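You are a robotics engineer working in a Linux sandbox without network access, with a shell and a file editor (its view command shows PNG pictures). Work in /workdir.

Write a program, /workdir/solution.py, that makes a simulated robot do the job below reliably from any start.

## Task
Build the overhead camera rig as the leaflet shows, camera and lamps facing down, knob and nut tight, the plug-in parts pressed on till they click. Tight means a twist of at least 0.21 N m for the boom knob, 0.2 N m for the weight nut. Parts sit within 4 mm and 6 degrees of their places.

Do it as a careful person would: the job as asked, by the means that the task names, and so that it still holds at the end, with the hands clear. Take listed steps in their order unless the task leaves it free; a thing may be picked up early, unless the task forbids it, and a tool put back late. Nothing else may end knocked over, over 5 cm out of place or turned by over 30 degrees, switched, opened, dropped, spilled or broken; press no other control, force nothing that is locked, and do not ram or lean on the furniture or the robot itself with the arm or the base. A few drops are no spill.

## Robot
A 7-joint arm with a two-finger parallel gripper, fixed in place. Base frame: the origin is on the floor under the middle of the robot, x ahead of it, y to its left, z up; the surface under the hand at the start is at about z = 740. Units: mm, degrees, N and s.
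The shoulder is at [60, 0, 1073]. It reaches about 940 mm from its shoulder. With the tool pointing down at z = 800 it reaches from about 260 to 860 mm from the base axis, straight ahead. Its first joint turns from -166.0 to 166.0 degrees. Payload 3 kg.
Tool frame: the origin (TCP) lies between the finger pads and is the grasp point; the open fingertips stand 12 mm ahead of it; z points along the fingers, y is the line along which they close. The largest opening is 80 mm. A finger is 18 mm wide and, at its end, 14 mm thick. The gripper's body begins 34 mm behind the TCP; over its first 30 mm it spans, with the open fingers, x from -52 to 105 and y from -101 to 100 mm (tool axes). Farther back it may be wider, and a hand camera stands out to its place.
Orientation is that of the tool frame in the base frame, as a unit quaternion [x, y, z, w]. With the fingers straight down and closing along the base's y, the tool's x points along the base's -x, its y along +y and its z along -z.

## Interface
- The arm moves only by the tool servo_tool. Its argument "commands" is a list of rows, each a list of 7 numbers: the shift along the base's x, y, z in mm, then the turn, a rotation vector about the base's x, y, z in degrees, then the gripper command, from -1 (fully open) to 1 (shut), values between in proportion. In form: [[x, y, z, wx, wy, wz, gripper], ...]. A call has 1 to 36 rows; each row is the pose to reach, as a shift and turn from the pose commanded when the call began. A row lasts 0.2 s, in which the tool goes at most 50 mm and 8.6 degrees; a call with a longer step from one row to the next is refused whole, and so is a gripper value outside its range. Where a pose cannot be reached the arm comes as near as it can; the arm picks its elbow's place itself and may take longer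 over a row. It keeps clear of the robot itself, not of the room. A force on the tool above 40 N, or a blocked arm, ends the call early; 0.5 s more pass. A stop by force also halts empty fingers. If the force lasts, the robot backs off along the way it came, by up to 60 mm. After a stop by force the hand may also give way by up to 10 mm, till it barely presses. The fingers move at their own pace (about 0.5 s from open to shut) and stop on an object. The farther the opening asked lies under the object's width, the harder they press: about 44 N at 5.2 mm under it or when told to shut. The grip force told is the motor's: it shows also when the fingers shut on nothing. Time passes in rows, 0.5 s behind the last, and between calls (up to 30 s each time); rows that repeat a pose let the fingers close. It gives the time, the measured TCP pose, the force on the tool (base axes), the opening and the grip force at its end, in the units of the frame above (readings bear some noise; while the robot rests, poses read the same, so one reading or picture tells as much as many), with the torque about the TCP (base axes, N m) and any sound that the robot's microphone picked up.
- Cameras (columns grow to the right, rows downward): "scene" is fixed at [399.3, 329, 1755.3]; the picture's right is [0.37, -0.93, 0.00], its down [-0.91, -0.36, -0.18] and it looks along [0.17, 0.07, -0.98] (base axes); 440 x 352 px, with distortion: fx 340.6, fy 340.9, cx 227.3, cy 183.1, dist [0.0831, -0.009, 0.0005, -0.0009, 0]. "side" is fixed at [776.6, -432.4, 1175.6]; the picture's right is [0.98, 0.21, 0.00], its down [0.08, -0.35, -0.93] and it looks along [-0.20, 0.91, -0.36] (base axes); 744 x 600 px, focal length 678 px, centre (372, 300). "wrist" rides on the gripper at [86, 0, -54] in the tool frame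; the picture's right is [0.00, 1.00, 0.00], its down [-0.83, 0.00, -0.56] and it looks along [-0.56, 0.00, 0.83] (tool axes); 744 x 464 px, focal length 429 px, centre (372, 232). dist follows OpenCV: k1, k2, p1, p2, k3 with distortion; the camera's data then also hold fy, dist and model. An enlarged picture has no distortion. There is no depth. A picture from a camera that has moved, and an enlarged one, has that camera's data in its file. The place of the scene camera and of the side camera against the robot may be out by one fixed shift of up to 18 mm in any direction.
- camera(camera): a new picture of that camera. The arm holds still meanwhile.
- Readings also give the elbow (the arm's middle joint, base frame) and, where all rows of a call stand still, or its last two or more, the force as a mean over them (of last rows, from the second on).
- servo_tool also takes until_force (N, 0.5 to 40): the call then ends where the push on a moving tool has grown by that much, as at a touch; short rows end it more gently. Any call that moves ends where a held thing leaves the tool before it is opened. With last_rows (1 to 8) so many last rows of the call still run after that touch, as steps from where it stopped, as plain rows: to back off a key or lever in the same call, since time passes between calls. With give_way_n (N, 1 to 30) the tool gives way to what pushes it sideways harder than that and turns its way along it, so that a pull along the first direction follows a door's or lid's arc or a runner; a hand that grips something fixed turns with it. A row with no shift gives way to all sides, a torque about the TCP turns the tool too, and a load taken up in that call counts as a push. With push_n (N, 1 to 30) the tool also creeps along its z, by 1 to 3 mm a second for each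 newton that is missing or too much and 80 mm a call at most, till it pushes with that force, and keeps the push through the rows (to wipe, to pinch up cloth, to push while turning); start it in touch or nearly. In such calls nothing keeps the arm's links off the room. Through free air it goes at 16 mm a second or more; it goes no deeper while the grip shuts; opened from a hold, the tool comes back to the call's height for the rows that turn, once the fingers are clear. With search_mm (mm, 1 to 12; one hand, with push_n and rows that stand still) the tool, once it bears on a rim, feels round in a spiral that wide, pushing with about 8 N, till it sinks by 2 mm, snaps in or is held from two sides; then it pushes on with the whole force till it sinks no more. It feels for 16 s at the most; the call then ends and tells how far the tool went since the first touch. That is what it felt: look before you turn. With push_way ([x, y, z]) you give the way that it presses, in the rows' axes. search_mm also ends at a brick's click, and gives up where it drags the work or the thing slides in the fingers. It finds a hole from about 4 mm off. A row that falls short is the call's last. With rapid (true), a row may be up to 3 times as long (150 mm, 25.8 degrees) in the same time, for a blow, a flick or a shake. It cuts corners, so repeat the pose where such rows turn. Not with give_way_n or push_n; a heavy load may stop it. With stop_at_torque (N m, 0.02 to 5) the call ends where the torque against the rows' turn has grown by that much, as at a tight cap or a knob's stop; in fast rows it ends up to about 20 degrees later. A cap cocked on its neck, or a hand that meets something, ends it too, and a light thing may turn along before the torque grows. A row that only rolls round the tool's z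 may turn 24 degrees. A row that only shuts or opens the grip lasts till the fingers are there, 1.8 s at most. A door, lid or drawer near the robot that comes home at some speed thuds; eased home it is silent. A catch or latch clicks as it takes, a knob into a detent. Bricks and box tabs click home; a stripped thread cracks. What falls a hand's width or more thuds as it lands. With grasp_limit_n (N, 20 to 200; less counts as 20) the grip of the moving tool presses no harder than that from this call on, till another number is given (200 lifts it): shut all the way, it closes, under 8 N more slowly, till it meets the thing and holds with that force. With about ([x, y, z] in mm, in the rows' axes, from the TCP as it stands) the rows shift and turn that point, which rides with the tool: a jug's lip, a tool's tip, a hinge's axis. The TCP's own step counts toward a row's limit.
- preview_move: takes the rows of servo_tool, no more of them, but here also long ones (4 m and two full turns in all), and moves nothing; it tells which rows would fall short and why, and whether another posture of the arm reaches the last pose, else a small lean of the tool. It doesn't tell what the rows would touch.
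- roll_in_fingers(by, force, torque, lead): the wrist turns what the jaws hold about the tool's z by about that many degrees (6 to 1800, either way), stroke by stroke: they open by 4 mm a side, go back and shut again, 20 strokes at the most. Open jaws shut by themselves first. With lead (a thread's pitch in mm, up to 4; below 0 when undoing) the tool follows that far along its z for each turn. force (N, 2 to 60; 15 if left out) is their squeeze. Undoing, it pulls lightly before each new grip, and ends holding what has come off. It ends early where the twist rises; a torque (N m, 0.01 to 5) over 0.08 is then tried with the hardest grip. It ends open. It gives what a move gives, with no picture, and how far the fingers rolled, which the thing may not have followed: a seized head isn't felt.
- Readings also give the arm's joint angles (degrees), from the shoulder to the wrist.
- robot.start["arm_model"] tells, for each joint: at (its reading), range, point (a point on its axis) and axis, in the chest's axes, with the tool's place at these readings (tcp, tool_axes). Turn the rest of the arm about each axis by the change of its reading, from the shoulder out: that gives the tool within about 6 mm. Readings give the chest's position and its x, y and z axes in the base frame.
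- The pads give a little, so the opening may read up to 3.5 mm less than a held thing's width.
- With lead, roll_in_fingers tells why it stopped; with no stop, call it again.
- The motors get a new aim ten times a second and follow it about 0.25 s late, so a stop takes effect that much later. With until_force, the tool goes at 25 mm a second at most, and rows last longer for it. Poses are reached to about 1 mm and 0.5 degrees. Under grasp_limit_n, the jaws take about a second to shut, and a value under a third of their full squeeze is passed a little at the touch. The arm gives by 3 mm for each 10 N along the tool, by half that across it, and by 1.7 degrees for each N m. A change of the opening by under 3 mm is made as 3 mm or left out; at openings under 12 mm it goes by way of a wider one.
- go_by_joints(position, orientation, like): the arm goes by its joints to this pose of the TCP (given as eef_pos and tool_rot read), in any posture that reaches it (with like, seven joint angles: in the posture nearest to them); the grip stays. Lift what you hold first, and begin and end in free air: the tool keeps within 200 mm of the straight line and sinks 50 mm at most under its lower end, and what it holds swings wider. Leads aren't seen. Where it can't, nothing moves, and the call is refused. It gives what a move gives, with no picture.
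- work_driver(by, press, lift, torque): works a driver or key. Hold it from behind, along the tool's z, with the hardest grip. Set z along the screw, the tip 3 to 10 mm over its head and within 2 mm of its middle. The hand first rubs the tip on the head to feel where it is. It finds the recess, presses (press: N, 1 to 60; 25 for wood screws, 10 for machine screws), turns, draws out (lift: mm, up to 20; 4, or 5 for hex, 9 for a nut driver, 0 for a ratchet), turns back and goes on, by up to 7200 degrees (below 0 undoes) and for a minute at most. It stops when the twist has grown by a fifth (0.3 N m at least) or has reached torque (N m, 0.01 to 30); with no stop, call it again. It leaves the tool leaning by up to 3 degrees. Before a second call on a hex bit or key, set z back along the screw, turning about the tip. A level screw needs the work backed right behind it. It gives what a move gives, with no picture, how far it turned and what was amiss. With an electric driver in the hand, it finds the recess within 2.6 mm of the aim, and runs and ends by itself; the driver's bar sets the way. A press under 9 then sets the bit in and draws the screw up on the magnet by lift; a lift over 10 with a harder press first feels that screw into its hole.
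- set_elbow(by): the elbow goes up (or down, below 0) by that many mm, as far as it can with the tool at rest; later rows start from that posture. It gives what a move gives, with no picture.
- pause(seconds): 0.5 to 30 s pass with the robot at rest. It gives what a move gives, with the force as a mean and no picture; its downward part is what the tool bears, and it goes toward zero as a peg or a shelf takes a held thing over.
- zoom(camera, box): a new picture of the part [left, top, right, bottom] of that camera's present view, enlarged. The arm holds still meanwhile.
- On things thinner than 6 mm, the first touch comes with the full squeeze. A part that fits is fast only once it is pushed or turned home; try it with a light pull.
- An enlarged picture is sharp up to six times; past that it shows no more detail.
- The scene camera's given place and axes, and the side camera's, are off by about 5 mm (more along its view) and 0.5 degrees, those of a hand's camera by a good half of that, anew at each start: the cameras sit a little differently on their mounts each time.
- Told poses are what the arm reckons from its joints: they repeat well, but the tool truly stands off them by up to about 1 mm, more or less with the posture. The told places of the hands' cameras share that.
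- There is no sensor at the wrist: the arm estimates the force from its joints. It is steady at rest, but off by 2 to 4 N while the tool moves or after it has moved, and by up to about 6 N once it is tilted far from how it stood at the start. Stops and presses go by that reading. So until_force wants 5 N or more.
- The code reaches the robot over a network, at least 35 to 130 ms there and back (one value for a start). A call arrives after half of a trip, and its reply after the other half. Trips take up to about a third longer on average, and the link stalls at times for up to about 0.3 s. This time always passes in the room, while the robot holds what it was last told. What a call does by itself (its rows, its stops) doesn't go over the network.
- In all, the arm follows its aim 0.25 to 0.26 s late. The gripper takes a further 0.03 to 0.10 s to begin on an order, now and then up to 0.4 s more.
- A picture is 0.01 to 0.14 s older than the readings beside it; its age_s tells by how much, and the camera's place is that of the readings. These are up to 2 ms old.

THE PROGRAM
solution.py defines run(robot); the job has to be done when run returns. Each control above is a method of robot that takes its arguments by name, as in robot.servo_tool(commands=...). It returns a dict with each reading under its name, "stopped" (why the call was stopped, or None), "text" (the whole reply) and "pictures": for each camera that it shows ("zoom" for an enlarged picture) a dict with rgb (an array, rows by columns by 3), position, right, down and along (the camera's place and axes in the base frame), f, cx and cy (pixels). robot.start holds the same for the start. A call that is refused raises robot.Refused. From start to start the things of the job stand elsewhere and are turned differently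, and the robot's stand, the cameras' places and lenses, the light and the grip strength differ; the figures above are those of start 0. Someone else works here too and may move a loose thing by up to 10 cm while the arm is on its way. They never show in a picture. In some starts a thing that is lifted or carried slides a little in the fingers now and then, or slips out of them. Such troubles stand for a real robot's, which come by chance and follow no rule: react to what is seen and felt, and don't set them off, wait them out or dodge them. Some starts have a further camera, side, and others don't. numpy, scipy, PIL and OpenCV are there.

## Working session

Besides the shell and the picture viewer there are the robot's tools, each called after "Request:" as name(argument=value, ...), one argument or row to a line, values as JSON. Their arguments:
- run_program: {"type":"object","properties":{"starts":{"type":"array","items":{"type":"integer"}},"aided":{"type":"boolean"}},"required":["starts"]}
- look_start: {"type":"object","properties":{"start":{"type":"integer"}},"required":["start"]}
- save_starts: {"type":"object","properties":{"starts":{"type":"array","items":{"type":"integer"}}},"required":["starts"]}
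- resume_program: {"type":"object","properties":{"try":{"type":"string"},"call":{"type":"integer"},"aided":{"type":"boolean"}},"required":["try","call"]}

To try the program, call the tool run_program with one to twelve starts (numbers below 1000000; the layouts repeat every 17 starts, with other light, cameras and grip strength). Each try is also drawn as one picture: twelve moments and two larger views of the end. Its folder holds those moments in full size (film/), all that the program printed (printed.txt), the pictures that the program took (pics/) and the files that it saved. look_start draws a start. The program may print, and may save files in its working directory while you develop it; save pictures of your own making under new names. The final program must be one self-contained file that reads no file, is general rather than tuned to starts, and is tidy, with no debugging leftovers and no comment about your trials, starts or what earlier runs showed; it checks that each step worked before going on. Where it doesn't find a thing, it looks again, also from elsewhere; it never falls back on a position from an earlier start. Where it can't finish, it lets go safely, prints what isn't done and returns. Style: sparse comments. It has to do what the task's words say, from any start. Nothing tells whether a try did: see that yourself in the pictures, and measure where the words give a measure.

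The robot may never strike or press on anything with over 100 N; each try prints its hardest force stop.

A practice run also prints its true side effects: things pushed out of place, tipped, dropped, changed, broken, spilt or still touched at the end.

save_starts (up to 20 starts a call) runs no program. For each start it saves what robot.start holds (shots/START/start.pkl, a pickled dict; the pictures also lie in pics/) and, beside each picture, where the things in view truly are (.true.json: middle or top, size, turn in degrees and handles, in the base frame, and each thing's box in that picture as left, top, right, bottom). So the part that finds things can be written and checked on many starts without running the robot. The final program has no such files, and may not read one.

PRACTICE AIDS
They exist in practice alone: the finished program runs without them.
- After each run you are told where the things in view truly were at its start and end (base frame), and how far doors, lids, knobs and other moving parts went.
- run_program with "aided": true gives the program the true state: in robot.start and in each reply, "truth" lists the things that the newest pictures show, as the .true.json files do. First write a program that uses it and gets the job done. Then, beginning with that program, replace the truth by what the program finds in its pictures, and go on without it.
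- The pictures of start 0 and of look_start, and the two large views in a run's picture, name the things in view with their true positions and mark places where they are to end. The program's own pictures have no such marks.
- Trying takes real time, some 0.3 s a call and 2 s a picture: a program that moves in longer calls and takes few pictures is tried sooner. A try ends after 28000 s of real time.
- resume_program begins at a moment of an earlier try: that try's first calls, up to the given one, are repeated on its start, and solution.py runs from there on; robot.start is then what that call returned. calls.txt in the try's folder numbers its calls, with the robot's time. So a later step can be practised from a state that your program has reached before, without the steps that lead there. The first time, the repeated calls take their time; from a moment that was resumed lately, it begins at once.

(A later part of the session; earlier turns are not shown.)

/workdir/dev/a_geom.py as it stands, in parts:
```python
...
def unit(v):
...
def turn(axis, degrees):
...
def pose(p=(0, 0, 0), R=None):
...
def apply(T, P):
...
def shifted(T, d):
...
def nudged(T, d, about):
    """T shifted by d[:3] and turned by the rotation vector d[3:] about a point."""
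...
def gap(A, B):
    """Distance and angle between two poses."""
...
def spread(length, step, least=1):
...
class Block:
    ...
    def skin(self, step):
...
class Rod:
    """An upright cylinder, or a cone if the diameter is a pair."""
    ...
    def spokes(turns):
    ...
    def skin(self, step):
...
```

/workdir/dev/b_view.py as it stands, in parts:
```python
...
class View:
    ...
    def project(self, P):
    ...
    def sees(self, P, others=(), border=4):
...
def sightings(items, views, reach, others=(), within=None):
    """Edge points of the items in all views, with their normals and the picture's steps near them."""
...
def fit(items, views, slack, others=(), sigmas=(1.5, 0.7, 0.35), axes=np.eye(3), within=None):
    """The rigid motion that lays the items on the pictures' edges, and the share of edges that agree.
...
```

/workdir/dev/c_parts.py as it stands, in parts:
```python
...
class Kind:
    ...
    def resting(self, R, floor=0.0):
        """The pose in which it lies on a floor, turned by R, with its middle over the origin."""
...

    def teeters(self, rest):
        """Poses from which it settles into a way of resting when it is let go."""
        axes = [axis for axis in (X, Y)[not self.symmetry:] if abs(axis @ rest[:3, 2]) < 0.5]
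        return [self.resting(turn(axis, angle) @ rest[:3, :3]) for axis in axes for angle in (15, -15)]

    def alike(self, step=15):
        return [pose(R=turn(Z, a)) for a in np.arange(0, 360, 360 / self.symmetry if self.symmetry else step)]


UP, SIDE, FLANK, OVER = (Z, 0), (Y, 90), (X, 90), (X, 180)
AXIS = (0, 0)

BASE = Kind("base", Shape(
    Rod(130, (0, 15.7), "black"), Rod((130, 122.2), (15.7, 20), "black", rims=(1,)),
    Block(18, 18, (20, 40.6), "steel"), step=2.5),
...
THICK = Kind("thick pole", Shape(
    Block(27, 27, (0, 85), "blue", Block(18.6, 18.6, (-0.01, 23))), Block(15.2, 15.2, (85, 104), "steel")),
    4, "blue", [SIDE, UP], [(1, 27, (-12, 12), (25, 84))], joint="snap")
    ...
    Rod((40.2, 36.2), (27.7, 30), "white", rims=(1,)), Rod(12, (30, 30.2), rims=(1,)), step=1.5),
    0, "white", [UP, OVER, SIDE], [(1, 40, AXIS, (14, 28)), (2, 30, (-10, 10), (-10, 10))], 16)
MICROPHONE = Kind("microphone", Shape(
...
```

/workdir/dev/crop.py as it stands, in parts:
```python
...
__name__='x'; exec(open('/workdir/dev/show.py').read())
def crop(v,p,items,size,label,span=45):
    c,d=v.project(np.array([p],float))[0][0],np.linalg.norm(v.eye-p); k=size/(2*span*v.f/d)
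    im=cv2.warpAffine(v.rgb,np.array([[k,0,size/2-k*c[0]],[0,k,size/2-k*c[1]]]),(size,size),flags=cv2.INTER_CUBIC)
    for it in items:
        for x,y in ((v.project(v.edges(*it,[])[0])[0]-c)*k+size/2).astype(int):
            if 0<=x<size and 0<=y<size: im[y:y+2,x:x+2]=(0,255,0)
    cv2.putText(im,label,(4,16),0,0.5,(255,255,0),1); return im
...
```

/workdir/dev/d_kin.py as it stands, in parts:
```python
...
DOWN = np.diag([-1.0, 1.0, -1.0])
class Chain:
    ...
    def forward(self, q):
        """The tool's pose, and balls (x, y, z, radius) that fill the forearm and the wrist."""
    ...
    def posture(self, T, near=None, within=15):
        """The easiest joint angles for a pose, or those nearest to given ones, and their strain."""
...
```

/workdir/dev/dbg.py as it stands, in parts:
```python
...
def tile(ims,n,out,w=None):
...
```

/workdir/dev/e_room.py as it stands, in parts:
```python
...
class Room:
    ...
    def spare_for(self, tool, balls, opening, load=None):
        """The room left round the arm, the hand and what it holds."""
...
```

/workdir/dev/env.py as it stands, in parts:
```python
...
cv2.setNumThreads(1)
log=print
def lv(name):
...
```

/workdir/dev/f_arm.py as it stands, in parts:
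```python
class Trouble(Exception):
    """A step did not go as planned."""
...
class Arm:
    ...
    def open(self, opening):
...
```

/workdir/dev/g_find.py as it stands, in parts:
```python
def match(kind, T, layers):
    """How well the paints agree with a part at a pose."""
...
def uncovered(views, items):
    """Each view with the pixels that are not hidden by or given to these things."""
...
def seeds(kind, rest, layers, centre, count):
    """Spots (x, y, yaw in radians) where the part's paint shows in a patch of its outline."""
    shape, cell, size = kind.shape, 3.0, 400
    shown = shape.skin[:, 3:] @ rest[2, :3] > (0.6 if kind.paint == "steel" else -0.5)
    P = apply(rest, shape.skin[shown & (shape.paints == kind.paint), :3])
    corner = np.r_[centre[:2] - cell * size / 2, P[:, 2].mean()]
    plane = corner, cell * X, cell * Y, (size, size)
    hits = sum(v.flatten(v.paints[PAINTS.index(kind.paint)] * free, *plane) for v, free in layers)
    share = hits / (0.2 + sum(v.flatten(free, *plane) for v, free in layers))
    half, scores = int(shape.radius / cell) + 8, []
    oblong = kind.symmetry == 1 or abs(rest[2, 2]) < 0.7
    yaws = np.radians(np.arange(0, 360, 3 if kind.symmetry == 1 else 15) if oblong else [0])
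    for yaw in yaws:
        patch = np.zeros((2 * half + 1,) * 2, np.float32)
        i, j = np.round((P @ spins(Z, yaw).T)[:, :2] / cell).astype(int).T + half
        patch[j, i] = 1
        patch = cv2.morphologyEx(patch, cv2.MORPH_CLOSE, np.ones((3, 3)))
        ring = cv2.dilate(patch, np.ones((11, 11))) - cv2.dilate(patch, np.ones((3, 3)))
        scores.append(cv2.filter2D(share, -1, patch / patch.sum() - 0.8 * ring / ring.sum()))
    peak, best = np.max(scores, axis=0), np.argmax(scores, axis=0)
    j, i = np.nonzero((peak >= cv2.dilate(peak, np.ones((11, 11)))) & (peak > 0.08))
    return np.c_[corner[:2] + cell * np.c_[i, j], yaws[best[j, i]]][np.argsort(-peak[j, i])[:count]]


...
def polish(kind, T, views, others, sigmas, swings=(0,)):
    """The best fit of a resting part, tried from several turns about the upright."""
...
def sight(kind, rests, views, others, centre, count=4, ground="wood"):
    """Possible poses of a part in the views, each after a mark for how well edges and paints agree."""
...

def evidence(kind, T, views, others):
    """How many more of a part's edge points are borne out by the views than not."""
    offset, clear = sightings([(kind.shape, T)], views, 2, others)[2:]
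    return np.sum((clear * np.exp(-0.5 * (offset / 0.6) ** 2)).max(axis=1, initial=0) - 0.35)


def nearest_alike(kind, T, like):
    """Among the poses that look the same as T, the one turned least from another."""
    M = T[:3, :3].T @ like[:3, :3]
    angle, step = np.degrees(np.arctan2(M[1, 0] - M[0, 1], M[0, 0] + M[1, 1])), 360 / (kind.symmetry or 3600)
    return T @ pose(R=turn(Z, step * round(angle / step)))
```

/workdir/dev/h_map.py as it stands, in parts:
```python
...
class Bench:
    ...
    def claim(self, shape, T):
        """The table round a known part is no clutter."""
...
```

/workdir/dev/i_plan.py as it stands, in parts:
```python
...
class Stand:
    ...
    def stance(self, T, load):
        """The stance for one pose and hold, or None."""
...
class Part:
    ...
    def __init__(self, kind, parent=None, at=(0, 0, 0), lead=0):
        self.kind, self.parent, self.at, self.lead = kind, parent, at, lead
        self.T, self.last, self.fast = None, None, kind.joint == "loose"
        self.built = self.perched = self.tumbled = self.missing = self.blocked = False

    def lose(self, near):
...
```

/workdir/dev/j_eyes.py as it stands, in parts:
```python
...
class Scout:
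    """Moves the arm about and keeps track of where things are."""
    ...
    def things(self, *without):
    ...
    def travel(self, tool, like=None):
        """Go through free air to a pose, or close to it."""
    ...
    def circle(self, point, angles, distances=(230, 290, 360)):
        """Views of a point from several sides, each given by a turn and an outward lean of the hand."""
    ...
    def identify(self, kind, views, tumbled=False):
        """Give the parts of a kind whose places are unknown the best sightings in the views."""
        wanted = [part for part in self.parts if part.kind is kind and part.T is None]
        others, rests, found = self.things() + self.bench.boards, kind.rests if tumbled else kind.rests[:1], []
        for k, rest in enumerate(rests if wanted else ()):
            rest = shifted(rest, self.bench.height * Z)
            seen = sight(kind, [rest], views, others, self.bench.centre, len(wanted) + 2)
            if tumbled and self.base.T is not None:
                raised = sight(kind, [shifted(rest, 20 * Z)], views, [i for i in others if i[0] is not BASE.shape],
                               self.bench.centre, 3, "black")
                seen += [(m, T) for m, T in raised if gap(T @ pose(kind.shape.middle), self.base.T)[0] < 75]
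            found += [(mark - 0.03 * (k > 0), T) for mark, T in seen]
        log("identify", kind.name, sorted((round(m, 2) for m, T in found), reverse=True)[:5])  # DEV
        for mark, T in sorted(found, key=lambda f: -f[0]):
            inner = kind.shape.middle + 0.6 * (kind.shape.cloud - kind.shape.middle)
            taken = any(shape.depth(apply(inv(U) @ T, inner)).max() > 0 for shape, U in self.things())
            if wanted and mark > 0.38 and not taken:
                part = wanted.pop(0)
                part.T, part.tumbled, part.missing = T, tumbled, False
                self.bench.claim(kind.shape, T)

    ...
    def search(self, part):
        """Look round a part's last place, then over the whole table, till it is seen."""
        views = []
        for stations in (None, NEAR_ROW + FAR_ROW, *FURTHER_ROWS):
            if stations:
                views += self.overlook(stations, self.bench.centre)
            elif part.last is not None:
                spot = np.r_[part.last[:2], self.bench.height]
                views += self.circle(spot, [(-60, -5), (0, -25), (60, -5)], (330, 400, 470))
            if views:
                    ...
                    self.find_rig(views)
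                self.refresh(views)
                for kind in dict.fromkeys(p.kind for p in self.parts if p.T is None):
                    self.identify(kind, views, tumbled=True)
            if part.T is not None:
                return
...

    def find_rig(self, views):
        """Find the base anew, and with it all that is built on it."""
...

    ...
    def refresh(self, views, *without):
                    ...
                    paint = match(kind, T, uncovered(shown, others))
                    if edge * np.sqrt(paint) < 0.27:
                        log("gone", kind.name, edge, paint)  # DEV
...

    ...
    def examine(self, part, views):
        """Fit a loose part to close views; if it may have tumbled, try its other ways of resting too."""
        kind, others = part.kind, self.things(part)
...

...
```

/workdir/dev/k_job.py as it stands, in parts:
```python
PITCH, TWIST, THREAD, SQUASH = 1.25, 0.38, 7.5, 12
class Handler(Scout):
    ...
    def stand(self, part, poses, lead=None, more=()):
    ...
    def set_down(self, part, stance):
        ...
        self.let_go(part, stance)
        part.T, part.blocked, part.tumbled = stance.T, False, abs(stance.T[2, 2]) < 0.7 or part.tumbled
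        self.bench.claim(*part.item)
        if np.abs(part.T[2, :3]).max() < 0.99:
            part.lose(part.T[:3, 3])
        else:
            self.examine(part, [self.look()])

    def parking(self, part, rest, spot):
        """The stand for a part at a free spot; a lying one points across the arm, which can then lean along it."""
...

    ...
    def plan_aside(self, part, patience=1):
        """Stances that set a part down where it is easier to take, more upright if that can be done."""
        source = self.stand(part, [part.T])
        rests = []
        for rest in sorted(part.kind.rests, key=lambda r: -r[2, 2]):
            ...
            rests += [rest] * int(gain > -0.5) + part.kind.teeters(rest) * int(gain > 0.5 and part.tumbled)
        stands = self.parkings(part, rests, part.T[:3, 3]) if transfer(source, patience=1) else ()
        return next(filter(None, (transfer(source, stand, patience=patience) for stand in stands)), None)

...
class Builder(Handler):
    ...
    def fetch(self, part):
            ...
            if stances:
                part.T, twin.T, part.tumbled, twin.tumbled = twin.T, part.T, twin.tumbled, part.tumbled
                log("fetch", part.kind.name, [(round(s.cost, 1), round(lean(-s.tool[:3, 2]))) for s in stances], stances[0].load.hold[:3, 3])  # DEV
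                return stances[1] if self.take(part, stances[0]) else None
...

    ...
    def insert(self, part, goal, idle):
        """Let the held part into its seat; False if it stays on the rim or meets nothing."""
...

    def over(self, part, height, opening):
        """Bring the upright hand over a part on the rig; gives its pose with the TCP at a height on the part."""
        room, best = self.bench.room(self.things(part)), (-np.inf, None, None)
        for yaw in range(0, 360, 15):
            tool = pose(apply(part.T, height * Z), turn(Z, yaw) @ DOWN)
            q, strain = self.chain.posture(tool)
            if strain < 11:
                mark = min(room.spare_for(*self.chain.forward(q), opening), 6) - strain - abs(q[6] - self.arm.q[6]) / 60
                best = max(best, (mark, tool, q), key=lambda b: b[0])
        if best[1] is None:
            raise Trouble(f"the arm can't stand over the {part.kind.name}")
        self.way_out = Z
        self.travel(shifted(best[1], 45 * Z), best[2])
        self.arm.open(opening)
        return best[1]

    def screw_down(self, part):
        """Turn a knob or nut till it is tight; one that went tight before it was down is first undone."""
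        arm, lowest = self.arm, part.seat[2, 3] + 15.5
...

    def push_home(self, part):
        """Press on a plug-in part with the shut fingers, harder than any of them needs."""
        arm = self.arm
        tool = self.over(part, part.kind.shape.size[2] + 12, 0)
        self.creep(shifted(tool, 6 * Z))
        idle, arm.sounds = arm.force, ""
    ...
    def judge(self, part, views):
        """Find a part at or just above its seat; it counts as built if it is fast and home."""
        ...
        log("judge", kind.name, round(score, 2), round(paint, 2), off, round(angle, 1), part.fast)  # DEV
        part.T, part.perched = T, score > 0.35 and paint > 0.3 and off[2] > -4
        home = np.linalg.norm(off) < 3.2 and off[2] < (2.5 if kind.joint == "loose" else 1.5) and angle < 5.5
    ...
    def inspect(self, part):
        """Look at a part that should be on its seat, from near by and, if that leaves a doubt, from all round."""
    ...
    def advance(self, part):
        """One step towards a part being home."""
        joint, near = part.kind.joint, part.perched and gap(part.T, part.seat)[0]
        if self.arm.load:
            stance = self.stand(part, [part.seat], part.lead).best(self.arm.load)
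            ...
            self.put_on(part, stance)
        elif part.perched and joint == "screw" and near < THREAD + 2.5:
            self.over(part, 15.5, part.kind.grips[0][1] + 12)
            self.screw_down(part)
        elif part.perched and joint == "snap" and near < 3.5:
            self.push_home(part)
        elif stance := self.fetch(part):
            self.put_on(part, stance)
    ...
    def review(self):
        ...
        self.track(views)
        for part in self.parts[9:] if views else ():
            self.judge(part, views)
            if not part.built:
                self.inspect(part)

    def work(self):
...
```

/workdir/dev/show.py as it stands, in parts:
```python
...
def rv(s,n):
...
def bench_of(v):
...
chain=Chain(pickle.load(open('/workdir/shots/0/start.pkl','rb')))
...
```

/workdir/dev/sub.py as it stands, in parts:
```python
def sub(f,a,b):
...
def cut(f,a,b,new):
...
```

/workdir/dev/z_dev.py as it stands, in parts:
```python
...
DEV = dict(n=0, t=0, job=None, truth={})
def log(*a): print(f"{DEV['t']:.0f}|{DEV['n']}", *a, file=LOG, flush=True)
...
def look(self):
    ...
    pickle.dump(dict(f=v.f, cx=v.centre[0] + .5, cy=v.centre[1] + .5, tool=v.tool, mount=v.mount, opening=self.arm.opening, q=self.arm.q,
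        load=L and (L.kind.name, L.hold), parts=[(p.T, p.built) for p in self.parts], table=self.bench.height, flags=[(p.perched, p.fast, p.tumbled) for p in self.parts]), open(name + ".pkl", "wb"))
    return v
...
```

View /tmp/m.png

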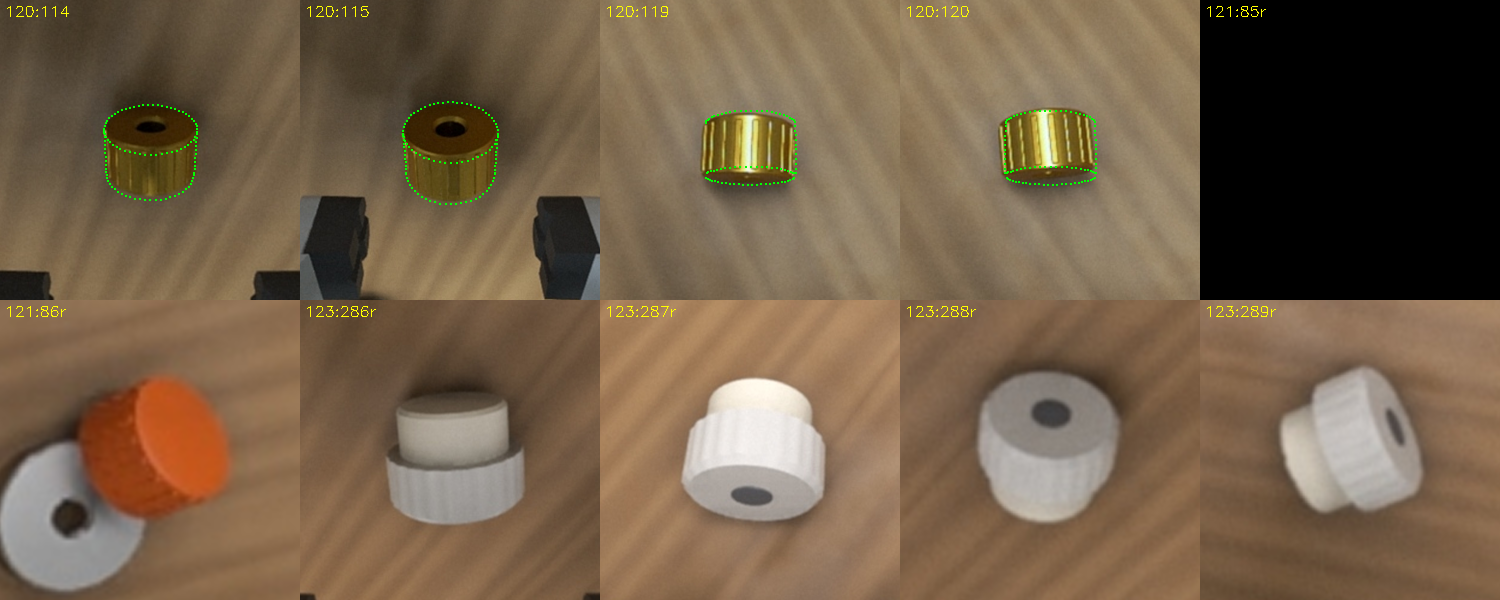

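```bash
cd /workdir && n=$(grep "examine battery" runs/026_start112/log.txt | head -2 | tail -1 | sed 's/.*|\([0-9]*\) .*/\1/'); m=$(grep "examine battery" runs/026_start119/log.txt | head -2 | tail -1 | sed 's/.*|\([0-9]*\) .*/\1/'); sed -i 's/label,span=45/label,span=28/' dev/crop.py; python3 dev/crop.py 4 380 112:${n}r:10 119:${m}r,157r,164r:10 125:101r,102:8 119:172r,200r:10; python3 - <<'E'
import json,glob
t=json.load(open(sorted(glob.glob('/workdir/shots/0/pics/*scene*.true.json'))[0])); t=t if isinstance(t,list) else list(t.values())[0]
print([x for x in t if 'battery' in str(x)][0])
E
```

```text
Traceback (most recent call last):
  File "<stdin>", line 3, in <module>
TypeError: 'float' object is not iterable
```

View /tmp/m.png

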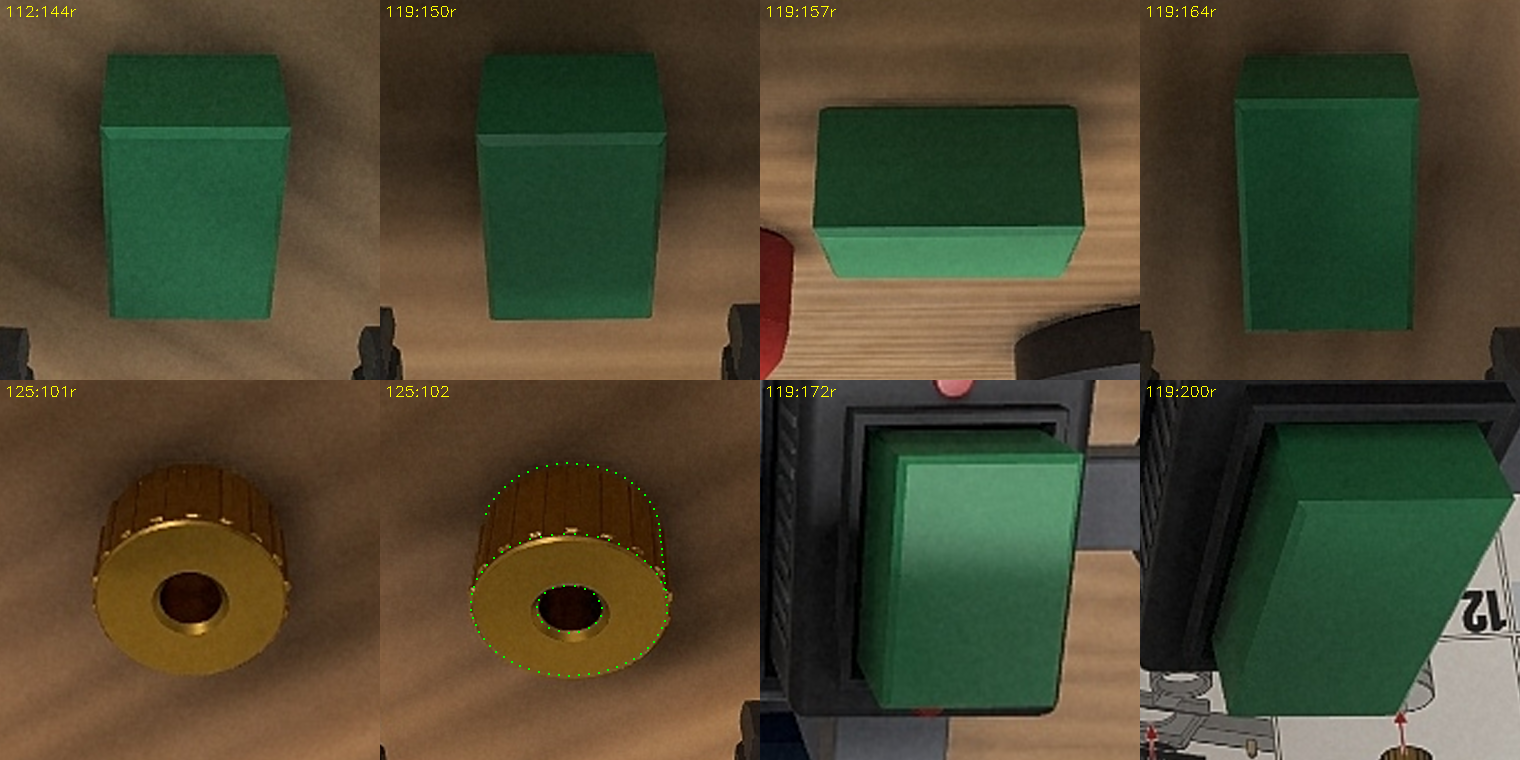

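```bash
cd /workdir && cat dev/b_view.py
```

```text
PAINTS = ("black", "grey", "steel", "white", "blue", "green", "orange", "brass", "red", "wood")


def above(x, limit, width):
    return 0.5 + 0.5 * np.tanh((x - limit) / width)


class View:
    """A picture with the tool's pose, the camera's pose on it (x right, y down) and what blocks the sight."""

    def __init__(self, picture, tool, mount, blinds=()):
        self.rgb = np.ascontiguousarray(picture["rgb"], np.uint8)
        self.f, self.centre = picture["f"], np.array([picture["cx"], picture["cy"]]) - 0.5
        self.tool, self.blinds = tool, list(blinds)
        self.tone = cv2.GaussianBlur(np.log(self.rgb.astype(np.float32) + 25), (0, 0), 1.0)
        self.remount(mount)

    def remount(self, mount):
        self.mount, self.camera = mount, self.tool @ mount
        self.eye = self.camera[:3, 3]

    def at(self, tool):
        """The same view as if the tool stood at another pose."""
        view = copy.copy(self)
        view.tool, view.blinds = tool, [(shape, tool @ inv(self.tool) @ T) for shape, T in self.blinds]
        view.remount(self.mount)
        return view

    def paints(self):
        """How much each pixel looks like each paint; the table top sets the tint and the brightness."""
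        r, g, b = np.log(cv2.GaussianBlur(self.rgb.astype(np.float32), (0, 0), 0.8) + 8).transpose(2, 0, 1)
        r, b = r - g, b - g
        wood = (np.abs(r - 0.29) < 0.16) & (np.abs(b + 0.35) < 0.12) & (self.cover(self.blinds) == 0)
        if wood.mean() > 0.03:
            r, b = r - np.median(r[wood]) + 0.27, b - np.median(b[wood]) - 0.345
        g = g - (np.median(g[wood]) if wood.mean() > 0.03 else 4.8)
        plain = above(b - r, -0.4, 0.07) * above(r, -0.27, 0.07) * above(-b, -0.27, 0.07) * above(b, -0.3, 0.07)
        return np.array([
            plain * above(-g, 0.25, 0.2), plain * above(-g, -0.35, 0.2), plain * above(g, -0.6, 0.25),
            plain * above(g, -0.3, 0.25), above(b, 0.2, 0.08) * above(-r, 0.2, 0.1),
            above(-r, 0.22, 0.08) * above(-b, 0.1, 0.08), above(r, 0.54, 0.07) * above(-b, 0.45, 0.1),
            above(-b, 0.62, 0.08) * above(-r, -0.6, 0.08), above(r, 0.65, 0.1) * above(b, -0.45, 0.1),
            above(-np.hypot(r - 0.28, b + 0.35), -0.17, 0.03)], np.float32)

    def cover(self, items, grow=1):
        """The pixels that these things take up."""
        mask = np.zeros(self.rgb.shape[:2], np.uint8)
        for shape, T in items:
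            for solid in shape.solids:
                uv, z = self.project(apply(T, solid.corners))
                if z.min() > 5:
                    cv2.fillConvexPoly(mask, cv2.convexHull(np.round(uv).astype(np.int32)), 1)
        return cv2.dilate(mask, np.ones((2 * grow + 1,) * 2))

    def flatten(self, image, origin, across, along, size):
        """The image as it falls on a plane, which is given by a corner and the steps of its two axes."""
        K = np.array([[self.f, 0, self.centre[0]], [0, self.f, self.centre[1]], [0, 0, 1]])
        H = K @ self.camera[:3, :3].T @ np.c_[across, along, origin - self.eye]
        return cv2.warpPerspective(image, H, size, flags=cv2.INTER_LINEAR | cv2.WARP_INVERSE_MAP)

    def project(self, P):
        Q = (P - self.eye) @ self.camera[:3, :3]
        z = np.maximum(Q[..., 2], 1.0)
        return self.centre + self.f * Q[..., :2] / z[..., None], z

    def sees(self, P, others=(), border=4):
        uv, z = self.project(P)
        ok = (z > 20) & np.all((uv > border) & (uv < np.array(self.rgb.shape[1::-1]) - border), axis=1)
        ray = unit(P - self.eye)
        for shape, T in (*self.blinds, *others):
            to = apply(T, shape.middle) - self.eye
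            near = np.flatnonzero(ok & (to @ to - (ray @ to) ** 2 < (shape.radius + 2) ** 2))
            if len(near):
                ok[near] = ~shape.hides(apply(inv(T), P[near]), apply(inv(T), self.eye))
        return ok

    def edges(self, shape, T, others=()):
        """Points of the shape's visible edges, and the normals of their planes of sight."""
        E = shape.edges(apply(inv(T), self.eye))
        P = apply(T, E[:, :3])
        N = np.cross(unit(P - self.eye), E[:, 3:] @ T[:3, :3].T)
        ok = (np.linalg.norm(N, axis=1) > 0.3) & self.sees(P, others)
        return P[ok], unit(N[ok])

    def steps(self, P, N, reach):
        """Where, in mm along N, the picture has sharp steps near each point, and how clear they are."""
        uv, z = self.project(P)
        n = self.project(P + 0.1 * N)[0] - uv
        t = unit(self.project(P + 0.1 * unit(np.cross(N, P - self.eye)))[0] - uv)
        across = np.c_[-t[:, 1], t[:, 0]]
        scale = 10 * np.sum(n * across, axis=1)
        half = int(reach * np.median(np.abs(scale))) + 7
        k = np.arange(-half, half + 1)
        profile = 0
        for side in np.linspace(-1, 1, 5) * min(3, 2 * np.median(np.abs(scale))):
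            at = ((uv + side * t)[:, None] + k[None, :, None] * across[:, None]).astype(np.float32)
            profile += cv2.remap(self.tone, at[..., 0], at[..., 1], cv2.INTER_LINEAR, None, cv2.BORDER_REPLICATE)
        slope = np.gradient(profile / 5, axis=1)
        sharp = np.linalg.norm(slope - 0.7 * cv2.blur(slope, (11, 1)), axis=2)
        a, b, c = sharp[:, :-2], sharp[:, 1:-1], sharp[:, 2:]
        peak = (b >= a) & (b > c) & (b >= 0.35 * cv2.dilate(b, np.ones((1, 11))))
        fine = np.clip(0.5 * (a - c) / np.minimum(a - 2 * b + c, -1e-6), -0.5, 0.5)
        clear = peak * b ** 2 / (b ** 2 + 0.02 ** 2)
        best = np.argsort(-clear, axis=1)[:, :8]
        offset = (k[1:-1] + fine) / scale[:, None]
        return np.take_along_axis(offset, best, 1), np.take_along_axis(clear, best, 1)


def sightings(items, views, reach, others=(), within=None):
    """Edge points of the items in all views, with their normals and the picture's steps near them."""
    found = [(np.zeros((0, 3)), np.zeros((0, 3)), np.zeros((0, 8)), np.zeros((0, 8)))]
    for view, item in itertools.product(views, items):
        P, N = view.edges(*item, [*others, *(i for i in items if i is not item)])
        if within:
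            near = np.linalg.norm(P - within[0], axis=1) < within[1]
            P, N = P[near], N[near]
        if len(P) > 2:
            found.append((P, N, *view.steps(P, N, reach)))
    return [np.vstack(column) for column in zip(*found)]


def fit(items, views, slack, others=(), sigmas=(1.5, 0.7, 0.35), axes=np.eye(3), within=None):
    """The rigid motion that lays the items on the pictures' edges, and the share of edges that agree.

    slack holds the expected error along and about the axes; within, a point and a radius, limits the edges used.
    """
    basis = np.kron(np.eye(2), axes) * np.asarray(slack, float)
    about = within[0] if within else apply(items[0][1], items[0][0].middle)
    D, x, score = np.eye(4), np.zeros(6), 0.0
    for sigma in sigmas:
        P, N, offset, clear = sightings([(s, D @ T) for s, T in items], views, 2.5 * sigma, others, within)
        if len(P) < 12:
            return np.eye(4), 0.0
        J = np.c_[N, np.radians(np.cross(P - apply(D, about), N))] @ basis
        dx = np.zeros(6)
        for _ in range(10):
            vote = clear * np.exp(-0.5 * ((offset - (J @ dx)[:, None]) / sigma) ** 2)
            total = vote.sum(axis=1)
            weighted = J.T * total / (total + 0.3) * 0.25 / sigma ** 2
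            aim = (vote * offset).sum(axis=1) / (total + 1e-9)
            dx = np.linalg.solve(weighted @ J + np.eye(6), weighted @ aim - x)
        x = x + dx
        D, score = nudged(np.eye(4), basis @ x, about), vote.max(axis=1).mean()
    return D, score
```

```bash
cd /workdir
python3 - <<'E'
import sys; sys.path.insert(0,'dev')
from sub import sub,cut
f='c_parts.py'
cut(f,'''    def teeters(self, rest):''','''    def alike(''','''    def teeters(self, rest):
        """Poses from which it settles into a way of resting when it is let go."""
        axes = [axis for axis in (X, Y)[not self.symmetry:] if abs(axis @ rest[:3, 2]) < 0.5]
        pairs = ([self.resting(turn(axis, share * angle) @ rest[:3, :3]) for share in (1, 1.6)]
                 for angle in (15, -15, 22, -22) for axis in axes)
        return [T for T, further in pairs if (apply(further, self.shape.middle) - apply(T, self.shape.middle))[2] > 0]

    def settled(self, T):
        """The pose, set level if it is within a few degrees of a way of resting."""
        ups = np.array([(rest @ S)[2, :3] for rest in self.rests for S in self.alike(2)]) @ T[:3, :3].T
        tilt = np.degrees(np.cross(ups[ups[:, 2].argmax()], Z))
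        return nudged(T, np.r_[0, 0, 0, tilt], apply(T, self.shape.middle)) if np.linalg.norm(tilt) < 5 else T

''')
sub(f,'''0, "white", [UP, OVER, SIDE], [''','''0, "white", [UP, OVER, SIDE, (Y, 72.6)], [''')
f='g_find.py'
sub(f,'''    shown = shape.skin[:, 3:] @ rest[2, :3] > (0.6 if kind.paint == "steel" else -0.5)
''','''    tall = np.ptp(shape.corners @ rest[2, :3]) > 80
    shown = shape.skin[:, 3:] @ rest[2, :3] > (0.6 if kind.paint == "steel" or tall else -0.5)
''')
cut(f,'''def evidence(kind''','''def nearest_alike''','''def evidence(kind, T, views, others):
    """How many more of a part's edge points are borne out by the views than not."""
    offset, clear = sightings([(kind.shape, T)], views, 1, others)[2:]
    return np.sum((clear * np.exp(-0.5 * (offset / 0.3) ** 2)).max(axis=1, initial=0) - 0.3)


def bore_shows(kind, T, views, others):
    """Above 0 if the dark bore of a knob or nut is at the end where the pose has it."""
    ring, vote = Rod.spokes(spread(12, 1)), 0
    for view, (z, sign) in itertools.product(views, ((0, 1), (kind.shape.size[2], -1))):
        P = apply(T, np.vstack([1.5 * ring, 8.5 * ring]) + (z - 0.3 * sign) * Z)
        facing = sign * T[:3, 2] @ unit(P[0] - view.eye)
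        if facing > 0.25 and view.sees(P, others).all():
            u, v = np.round(view.project(P)[0]).astype(int).T
            inner, outer = np.median(view.tone[v, u].mean(axis=1).reshape(2, -1), axis=1)
            vote += sign * facing * np.clip(outer - inner - 0.15, -0.2, 0.2)
    return vote


def attitude(kind, guess, views, others):
    """The pose of a part that may lie in any way near a guess, and the share of its edges that agree."""
    shape, layers = kind.shape, uncovered(views, others)
    middle, slack = apply(guess, shape.middle), (4, 4, 4, 12, 12, 12)
    turns = [turn(Z, yaw) @ rest[:3, :3] for rest in kind.rests for yaw in range(0, 360, 20)]
    turns += list(Rotation.random(300 if kind.symmetry else 80, 0).as_matrix())
    poses = [guess] + [pose(middle - R @ shape.middle, R) for R in turns]
    for sigmas, keep in (((4, 2), 24), ((2, 1, 0.5), 6)):
        fits = [(*fit([(shape, T)], views, slack, others, sigmas), T) for T in poses]
        poses = [D @ T for D, _, T in sorted(fits, key=lambda f: -f[1])[:keep]]
    flips = [nudged(np.eye(4), np.r_[0, 0, 0, 180 * axis], shape.size[2] / 2 * Z) for axis in (0 * X, X)]
    found = []
    for T in (kind.settled(T @ flip) for T in poses for flip in flips):
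        D, edge = fit([(shape, T)], views, (1, 1, 1, 0.1, 0.1, 2), others, (1, 0.5, 0.3))
        bore = bore_shows(kind, D @ T, views, others) if kind.joint == "screw" else 0
        mark = evidence(kind, D @ T, views, others) * (0.5 + match(kind, D @ T, layers)) * (1 + 0.4 * np.sign(bore))
        found.append((mark, D @ T, edge))
    DEV["found"] = found  # DEV
    return max(found, key=lambda f: f[0])[1:]


''')
f='j_eyes.py'
sub(f,'''            inner = kind.shape.middle + 0.6 *''','''            inner = kind.shape.middle + 0.35 *''')
sub(f,'''                part.T, part.tumbled, part.missing = T, tumbled, False
''','''                part.T, part.missing = T, False
''')
sub(f,'''                for kind in dict.fromkeys(p.kind for p in self.parts if p.T is None):
                    self.identify(kind, views, tumbled=True)
''','''                lost = [p for p in self.parts if p.T is None]
                for kind in dict.fromkeys(p.kind for p in lost):
                    self.identify(kind, views, tumbled=True)
                for found in lost:
                    if found.T is not None and found is not self.base:
                        self.study(found)
''')
sub(f,'''    def find_rig(self''','''    def study(self, part):
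        """See from close by how a part lies that may have tumbled."""
        shape, near = part.kind.shape, 110 + 1.5 * part.kind.shape.radius
        views = self.circle(apply(part.T, shape.middle), [(-65, 5), (0, 5), (65, 5)], near + np.r_[0, 50, 120, 200])
        if len(views) > 1:
            T, edge = attitude(part.kind, part.T, views, self.things(part))
            height = apply(T, shape.corners)[:, 2].min() - self.bench.height
            log("study", part.kind.name, round(edge, 2), T[2, :3], round(height, 1), apply(T, shape.middle))  # DEV
            part.T = shifted(T, -height * Z * (height < 2))
            if edge < 0.3:
                part.lose(apply(T, shape.middle))

    def find_rig(self''')
cut(f,'''        """Fit a loose part to close views;''','''            part.lose(part.T[:3, 3])
            raise Trouble(f"the {kind.name} is not where''','''        """Fit a part that is not built in to close views."""
        kind, others = part.kind, self.things(part)
        if part.perched:
            D, edge = fit([part.item], views, (2, 2, 2, 3, 3, 4), others, (2, 1, 0.5))
            T = D @ part.T
        else:
            lying = abs(part.T[2, 2]) < 0.7
            turns = [0] + [-10, 10] * bool(lying or kind.symmetry) + [180] * bool(lying and kind.shape.size[2] > 45)
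            edge, T = polish(kind, part.T, views, others, (3, 1.5, 0.7, 0.4), turns)
        paint = match(kind, T, uncovered(views, others))
        log("examine", kind.name, round(edge, 2), round(paint, 2), np.round(gap(T, part.T), 1))  # DEV
        if edge < (0.3 if paint > 0.3 else 0.6):
''')
sub(f,'''if edge * np.sqrt(paint) < 0.27:''','''if edge * np.sqrt(paint) < 0.27 and edge < 0.7:''')
sub('i_plan.py','self.built = self.perched = self.tumbled = self.missing','self.built = self.perched = self.missing')
f='k_job.py'
cut(f,'''        part.T, part.blocked, part.tumbled = stance.T''','''    def parking(self''','''        part.T, part.blocked = stance.T, False
        self.bench.claim(*part.item)
        if part.T[2, 2] > 0.99 or part.kind.as_laid_out(part.T):
            self.examine(part, [self.look()])
        else:
            part.lose(apply(part.T, part.kind.shape.middle))

''')
sub('c_parts.py','''    def teeters(self''','''    def as_laid_out(self, T):
        return abs(T[2, 2] - self.rests[0][2, 2]) < 0.01

    def teeters(self''')
cut(f,'''        source = self.stand(part, [part.T])
        rests = []''','''        stands = self.parkings''','''        source, kind, rests = self.stand(part, [part.T]), part.kind, []
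        for rest in sorted(kind.rests, key=lambda r: -r[2, 2]):
            gain = rest[2, 2] - part.T[2, 2]
            rests += [rest] if gain > -0.5 else []
            rests += kind.teeters(rest) if gain > 0.5 and not kind.as_laid_out(part.T) else []
''')
sub(f,'''                part.T, twin.T, part.tumbled, twin.tumbled = twin.T, part.T, twin.tumbled, part.tumbled
''','''                part.T, twin.T = twin.T, part.T
''')
cut(f,'''    def over(self, part''','''    def screw_down''','''    def over(self, part, height, opening):
        """Bring the upright hand over a part on the rig; gives its pose with the TCP at a height on the part."""
        room, options = self.bench.room(self.things(part)), []
        for yaw in range(0, 360, 15):
            tool = pose(apply(part.T, height * Z), turn(Z, yaw) @ DOWN)
            q, strain = self.chain.posture(shifted(tool, 35 * Z))
            spare = room.spare_for(tool, self.chain.forward(q)[1], opening) if strain < 12 else -np.inf
            if spare > -2:
                options.append((min(spare, 6) - strain - abs(q[6] - self.arm.q[6]) / 60, tool, q))
        if not options:
            return None
        _, tool, q = max(options, key=lambda o: o[0])
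        self.way_out = Z
        self.travel(shifted(tool, 35 * Z), q)
        self.arm.open(opening)
        return tool

''')
sub(f,'''    def push_home(self, part):
        """Press on a plug-in part with the shut fingers, harder than any of them needs."""
        arm = self.arm
        tool = self.over(part, part.kind.shape.size[2] + 12, 0)
''','''    def push_home(self, part, tool):
        """Press on a plug-in part with the shut fingers, harder than any of them needs."""
        arm = self.arm
''')
sub(f,'''        elif part.perched and joint == "screw" and near < THREAD + 2.5:
            self.over(part, 15.5, part.kind.grips[0][1] + 12)
            self.screw_down(part)
        elif part.perched and joint == "snap" and near < 3.5:
            self.push_home(part)
''','''        elif joint == "screw" and off < THREAD + 2.5 and self.over(part, 15.5, part.kind.grips[0][1] + 12) is not None:
            self.screw_down(part)
        elif joint == "snap" and off < 3.5 and (tool := self.over(part, part.kind.shape.size[2] + 12, 0)) is not None:
            self.push_home(part, tool)
''')
sub(f,'''        joint, near = part.kind.joint, part.perched and gap(part.T, part.seat)[0]
''','''        joint, off = part.kind.joint, gap(part.T, part.seat)[0] if part.perched else np.inf
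''')
sub(f,'''score > 0.35 and paint > 0.3 and off[2] > -4''','''score > (0.35 if paint > 0.3 else 0.7) and off[2] > -4''')
sub(f,'''        for part in self.parts[9:] if views else ():
            self.judge(part, views)
            if not part.built:
                self.inspect(part)
''','''        for part in self.parts[:8:-1] if views else ():
            if not any(p.parent is part and (p.built or p.perched) for p in self.parts):
                self.judge(part, views)
                if not part.built:
                    self.inspect(part)
''')
sub('z_dev.py','(p.perched, p.fast, p.tumbled)','(p.perched, p.fast, 0)')
sub('env.py','log=print','log=print; DEV={}')
E
cat > /tmp/w.py <<'E'
__name__='x'; sys=__import__('sys'); sys.argv=[0]; exec(open('/workdir/dev/crop.py').read())
import time; np.set_printoptions(precision=2,suppress=True)
ims=[]
def test(s,ns,i,p=None):
    V=[rv(s,n) for n in ns]; part=V[-1].parts[i]; k=part.kind
    g=part.T if p is None else pose(np.array(p)-k.shape.middle); oth=[x.item for x in V[-1].parts if x.T is not None and x is not part]
    t=time.time(); T,e=attitude(k,g,V,oth); F=sorted(DEV['found'],key=lambda f:-f[0]); r=next((f[0] for f in F if f[1][:3,2]@T[:3,2]<.5),0)
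    print(s,k.name,f'edge {e:.2f} up',T[2,:3],f'low {apply(T,k.shape.corners)[:,2].min()-740:.1f} mark {F[0][0]:.0f} vs {r:.0f} {time.time()-t:.0f}s'); ims.append(crop(V[-1],apply(T,k.shape.middle),[(k.shape,T)],250,f'{s}',32))
test(120,[114,115],8); test(120,[119,120],8); test(125,[101,102],8); test(121,[86,87],4,(689,18,756)); test(123,[286,287],12,(646,106,759))
test(119,[156,157],10); test(119,[163,164],10); test(119,[149,150],10); test(112,[143,144],10); test(119,[153,154,155],10,(532,178,750))
tile(ims,5,'/tmp/m.png',250)
V=[rv(110,n) for n in range(30,33)]; oth=[x.item for x in V[-1].parts if x.T is not None]
print([(round(m,2),T[:3,3]) for m,T in sight(THICK,[shifted(THICK.rests[1],740*Z)],V,oth,bench_of(V[0]).centre)])
E
python3 /tmp/w.py
```

```text
120 weight nut edge 0.65 up [-0.99 -0.01  0.1 ] low -1.2 mark 171 vs 69 2s
120 weight nut edge 0.68 up [ 0.35 -0.91  0.21] low -7.2 mark 83 vs 77 2s
125 weight nut edge 0.67 up [-0.  0. -1.] low 0.0 mark 185 vs 74 3s
121 boom knob edge 0.56 up [0.02 0.58 0.82] low -7.3 mark 60 vs 21 3s
123 lamp edge 0.63 up [-0.95  0.07  0.3 ] low 0.1 mark 220 vs -47 5s
119 battery edge 0.63 up [-0. -0.  1.] low 0.5 mark 171 vs 152 7s
119 battery edge 0.64 up [-0.  0.  1.] low 0.5 mark 187 vs 144 7s
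119 battery edge 0.66 up [ 0. -0.  1.] low 0.2 mark 205 vs 202 7s
112 battery edge 0.69 up [0. 0. 1.] low 1.0 mark 226 vs 205 7s
119 battery edge 0.30 up [-0.1  -0.99  0.13] low -6.1 mark -0 vs -22 8s
[]
```

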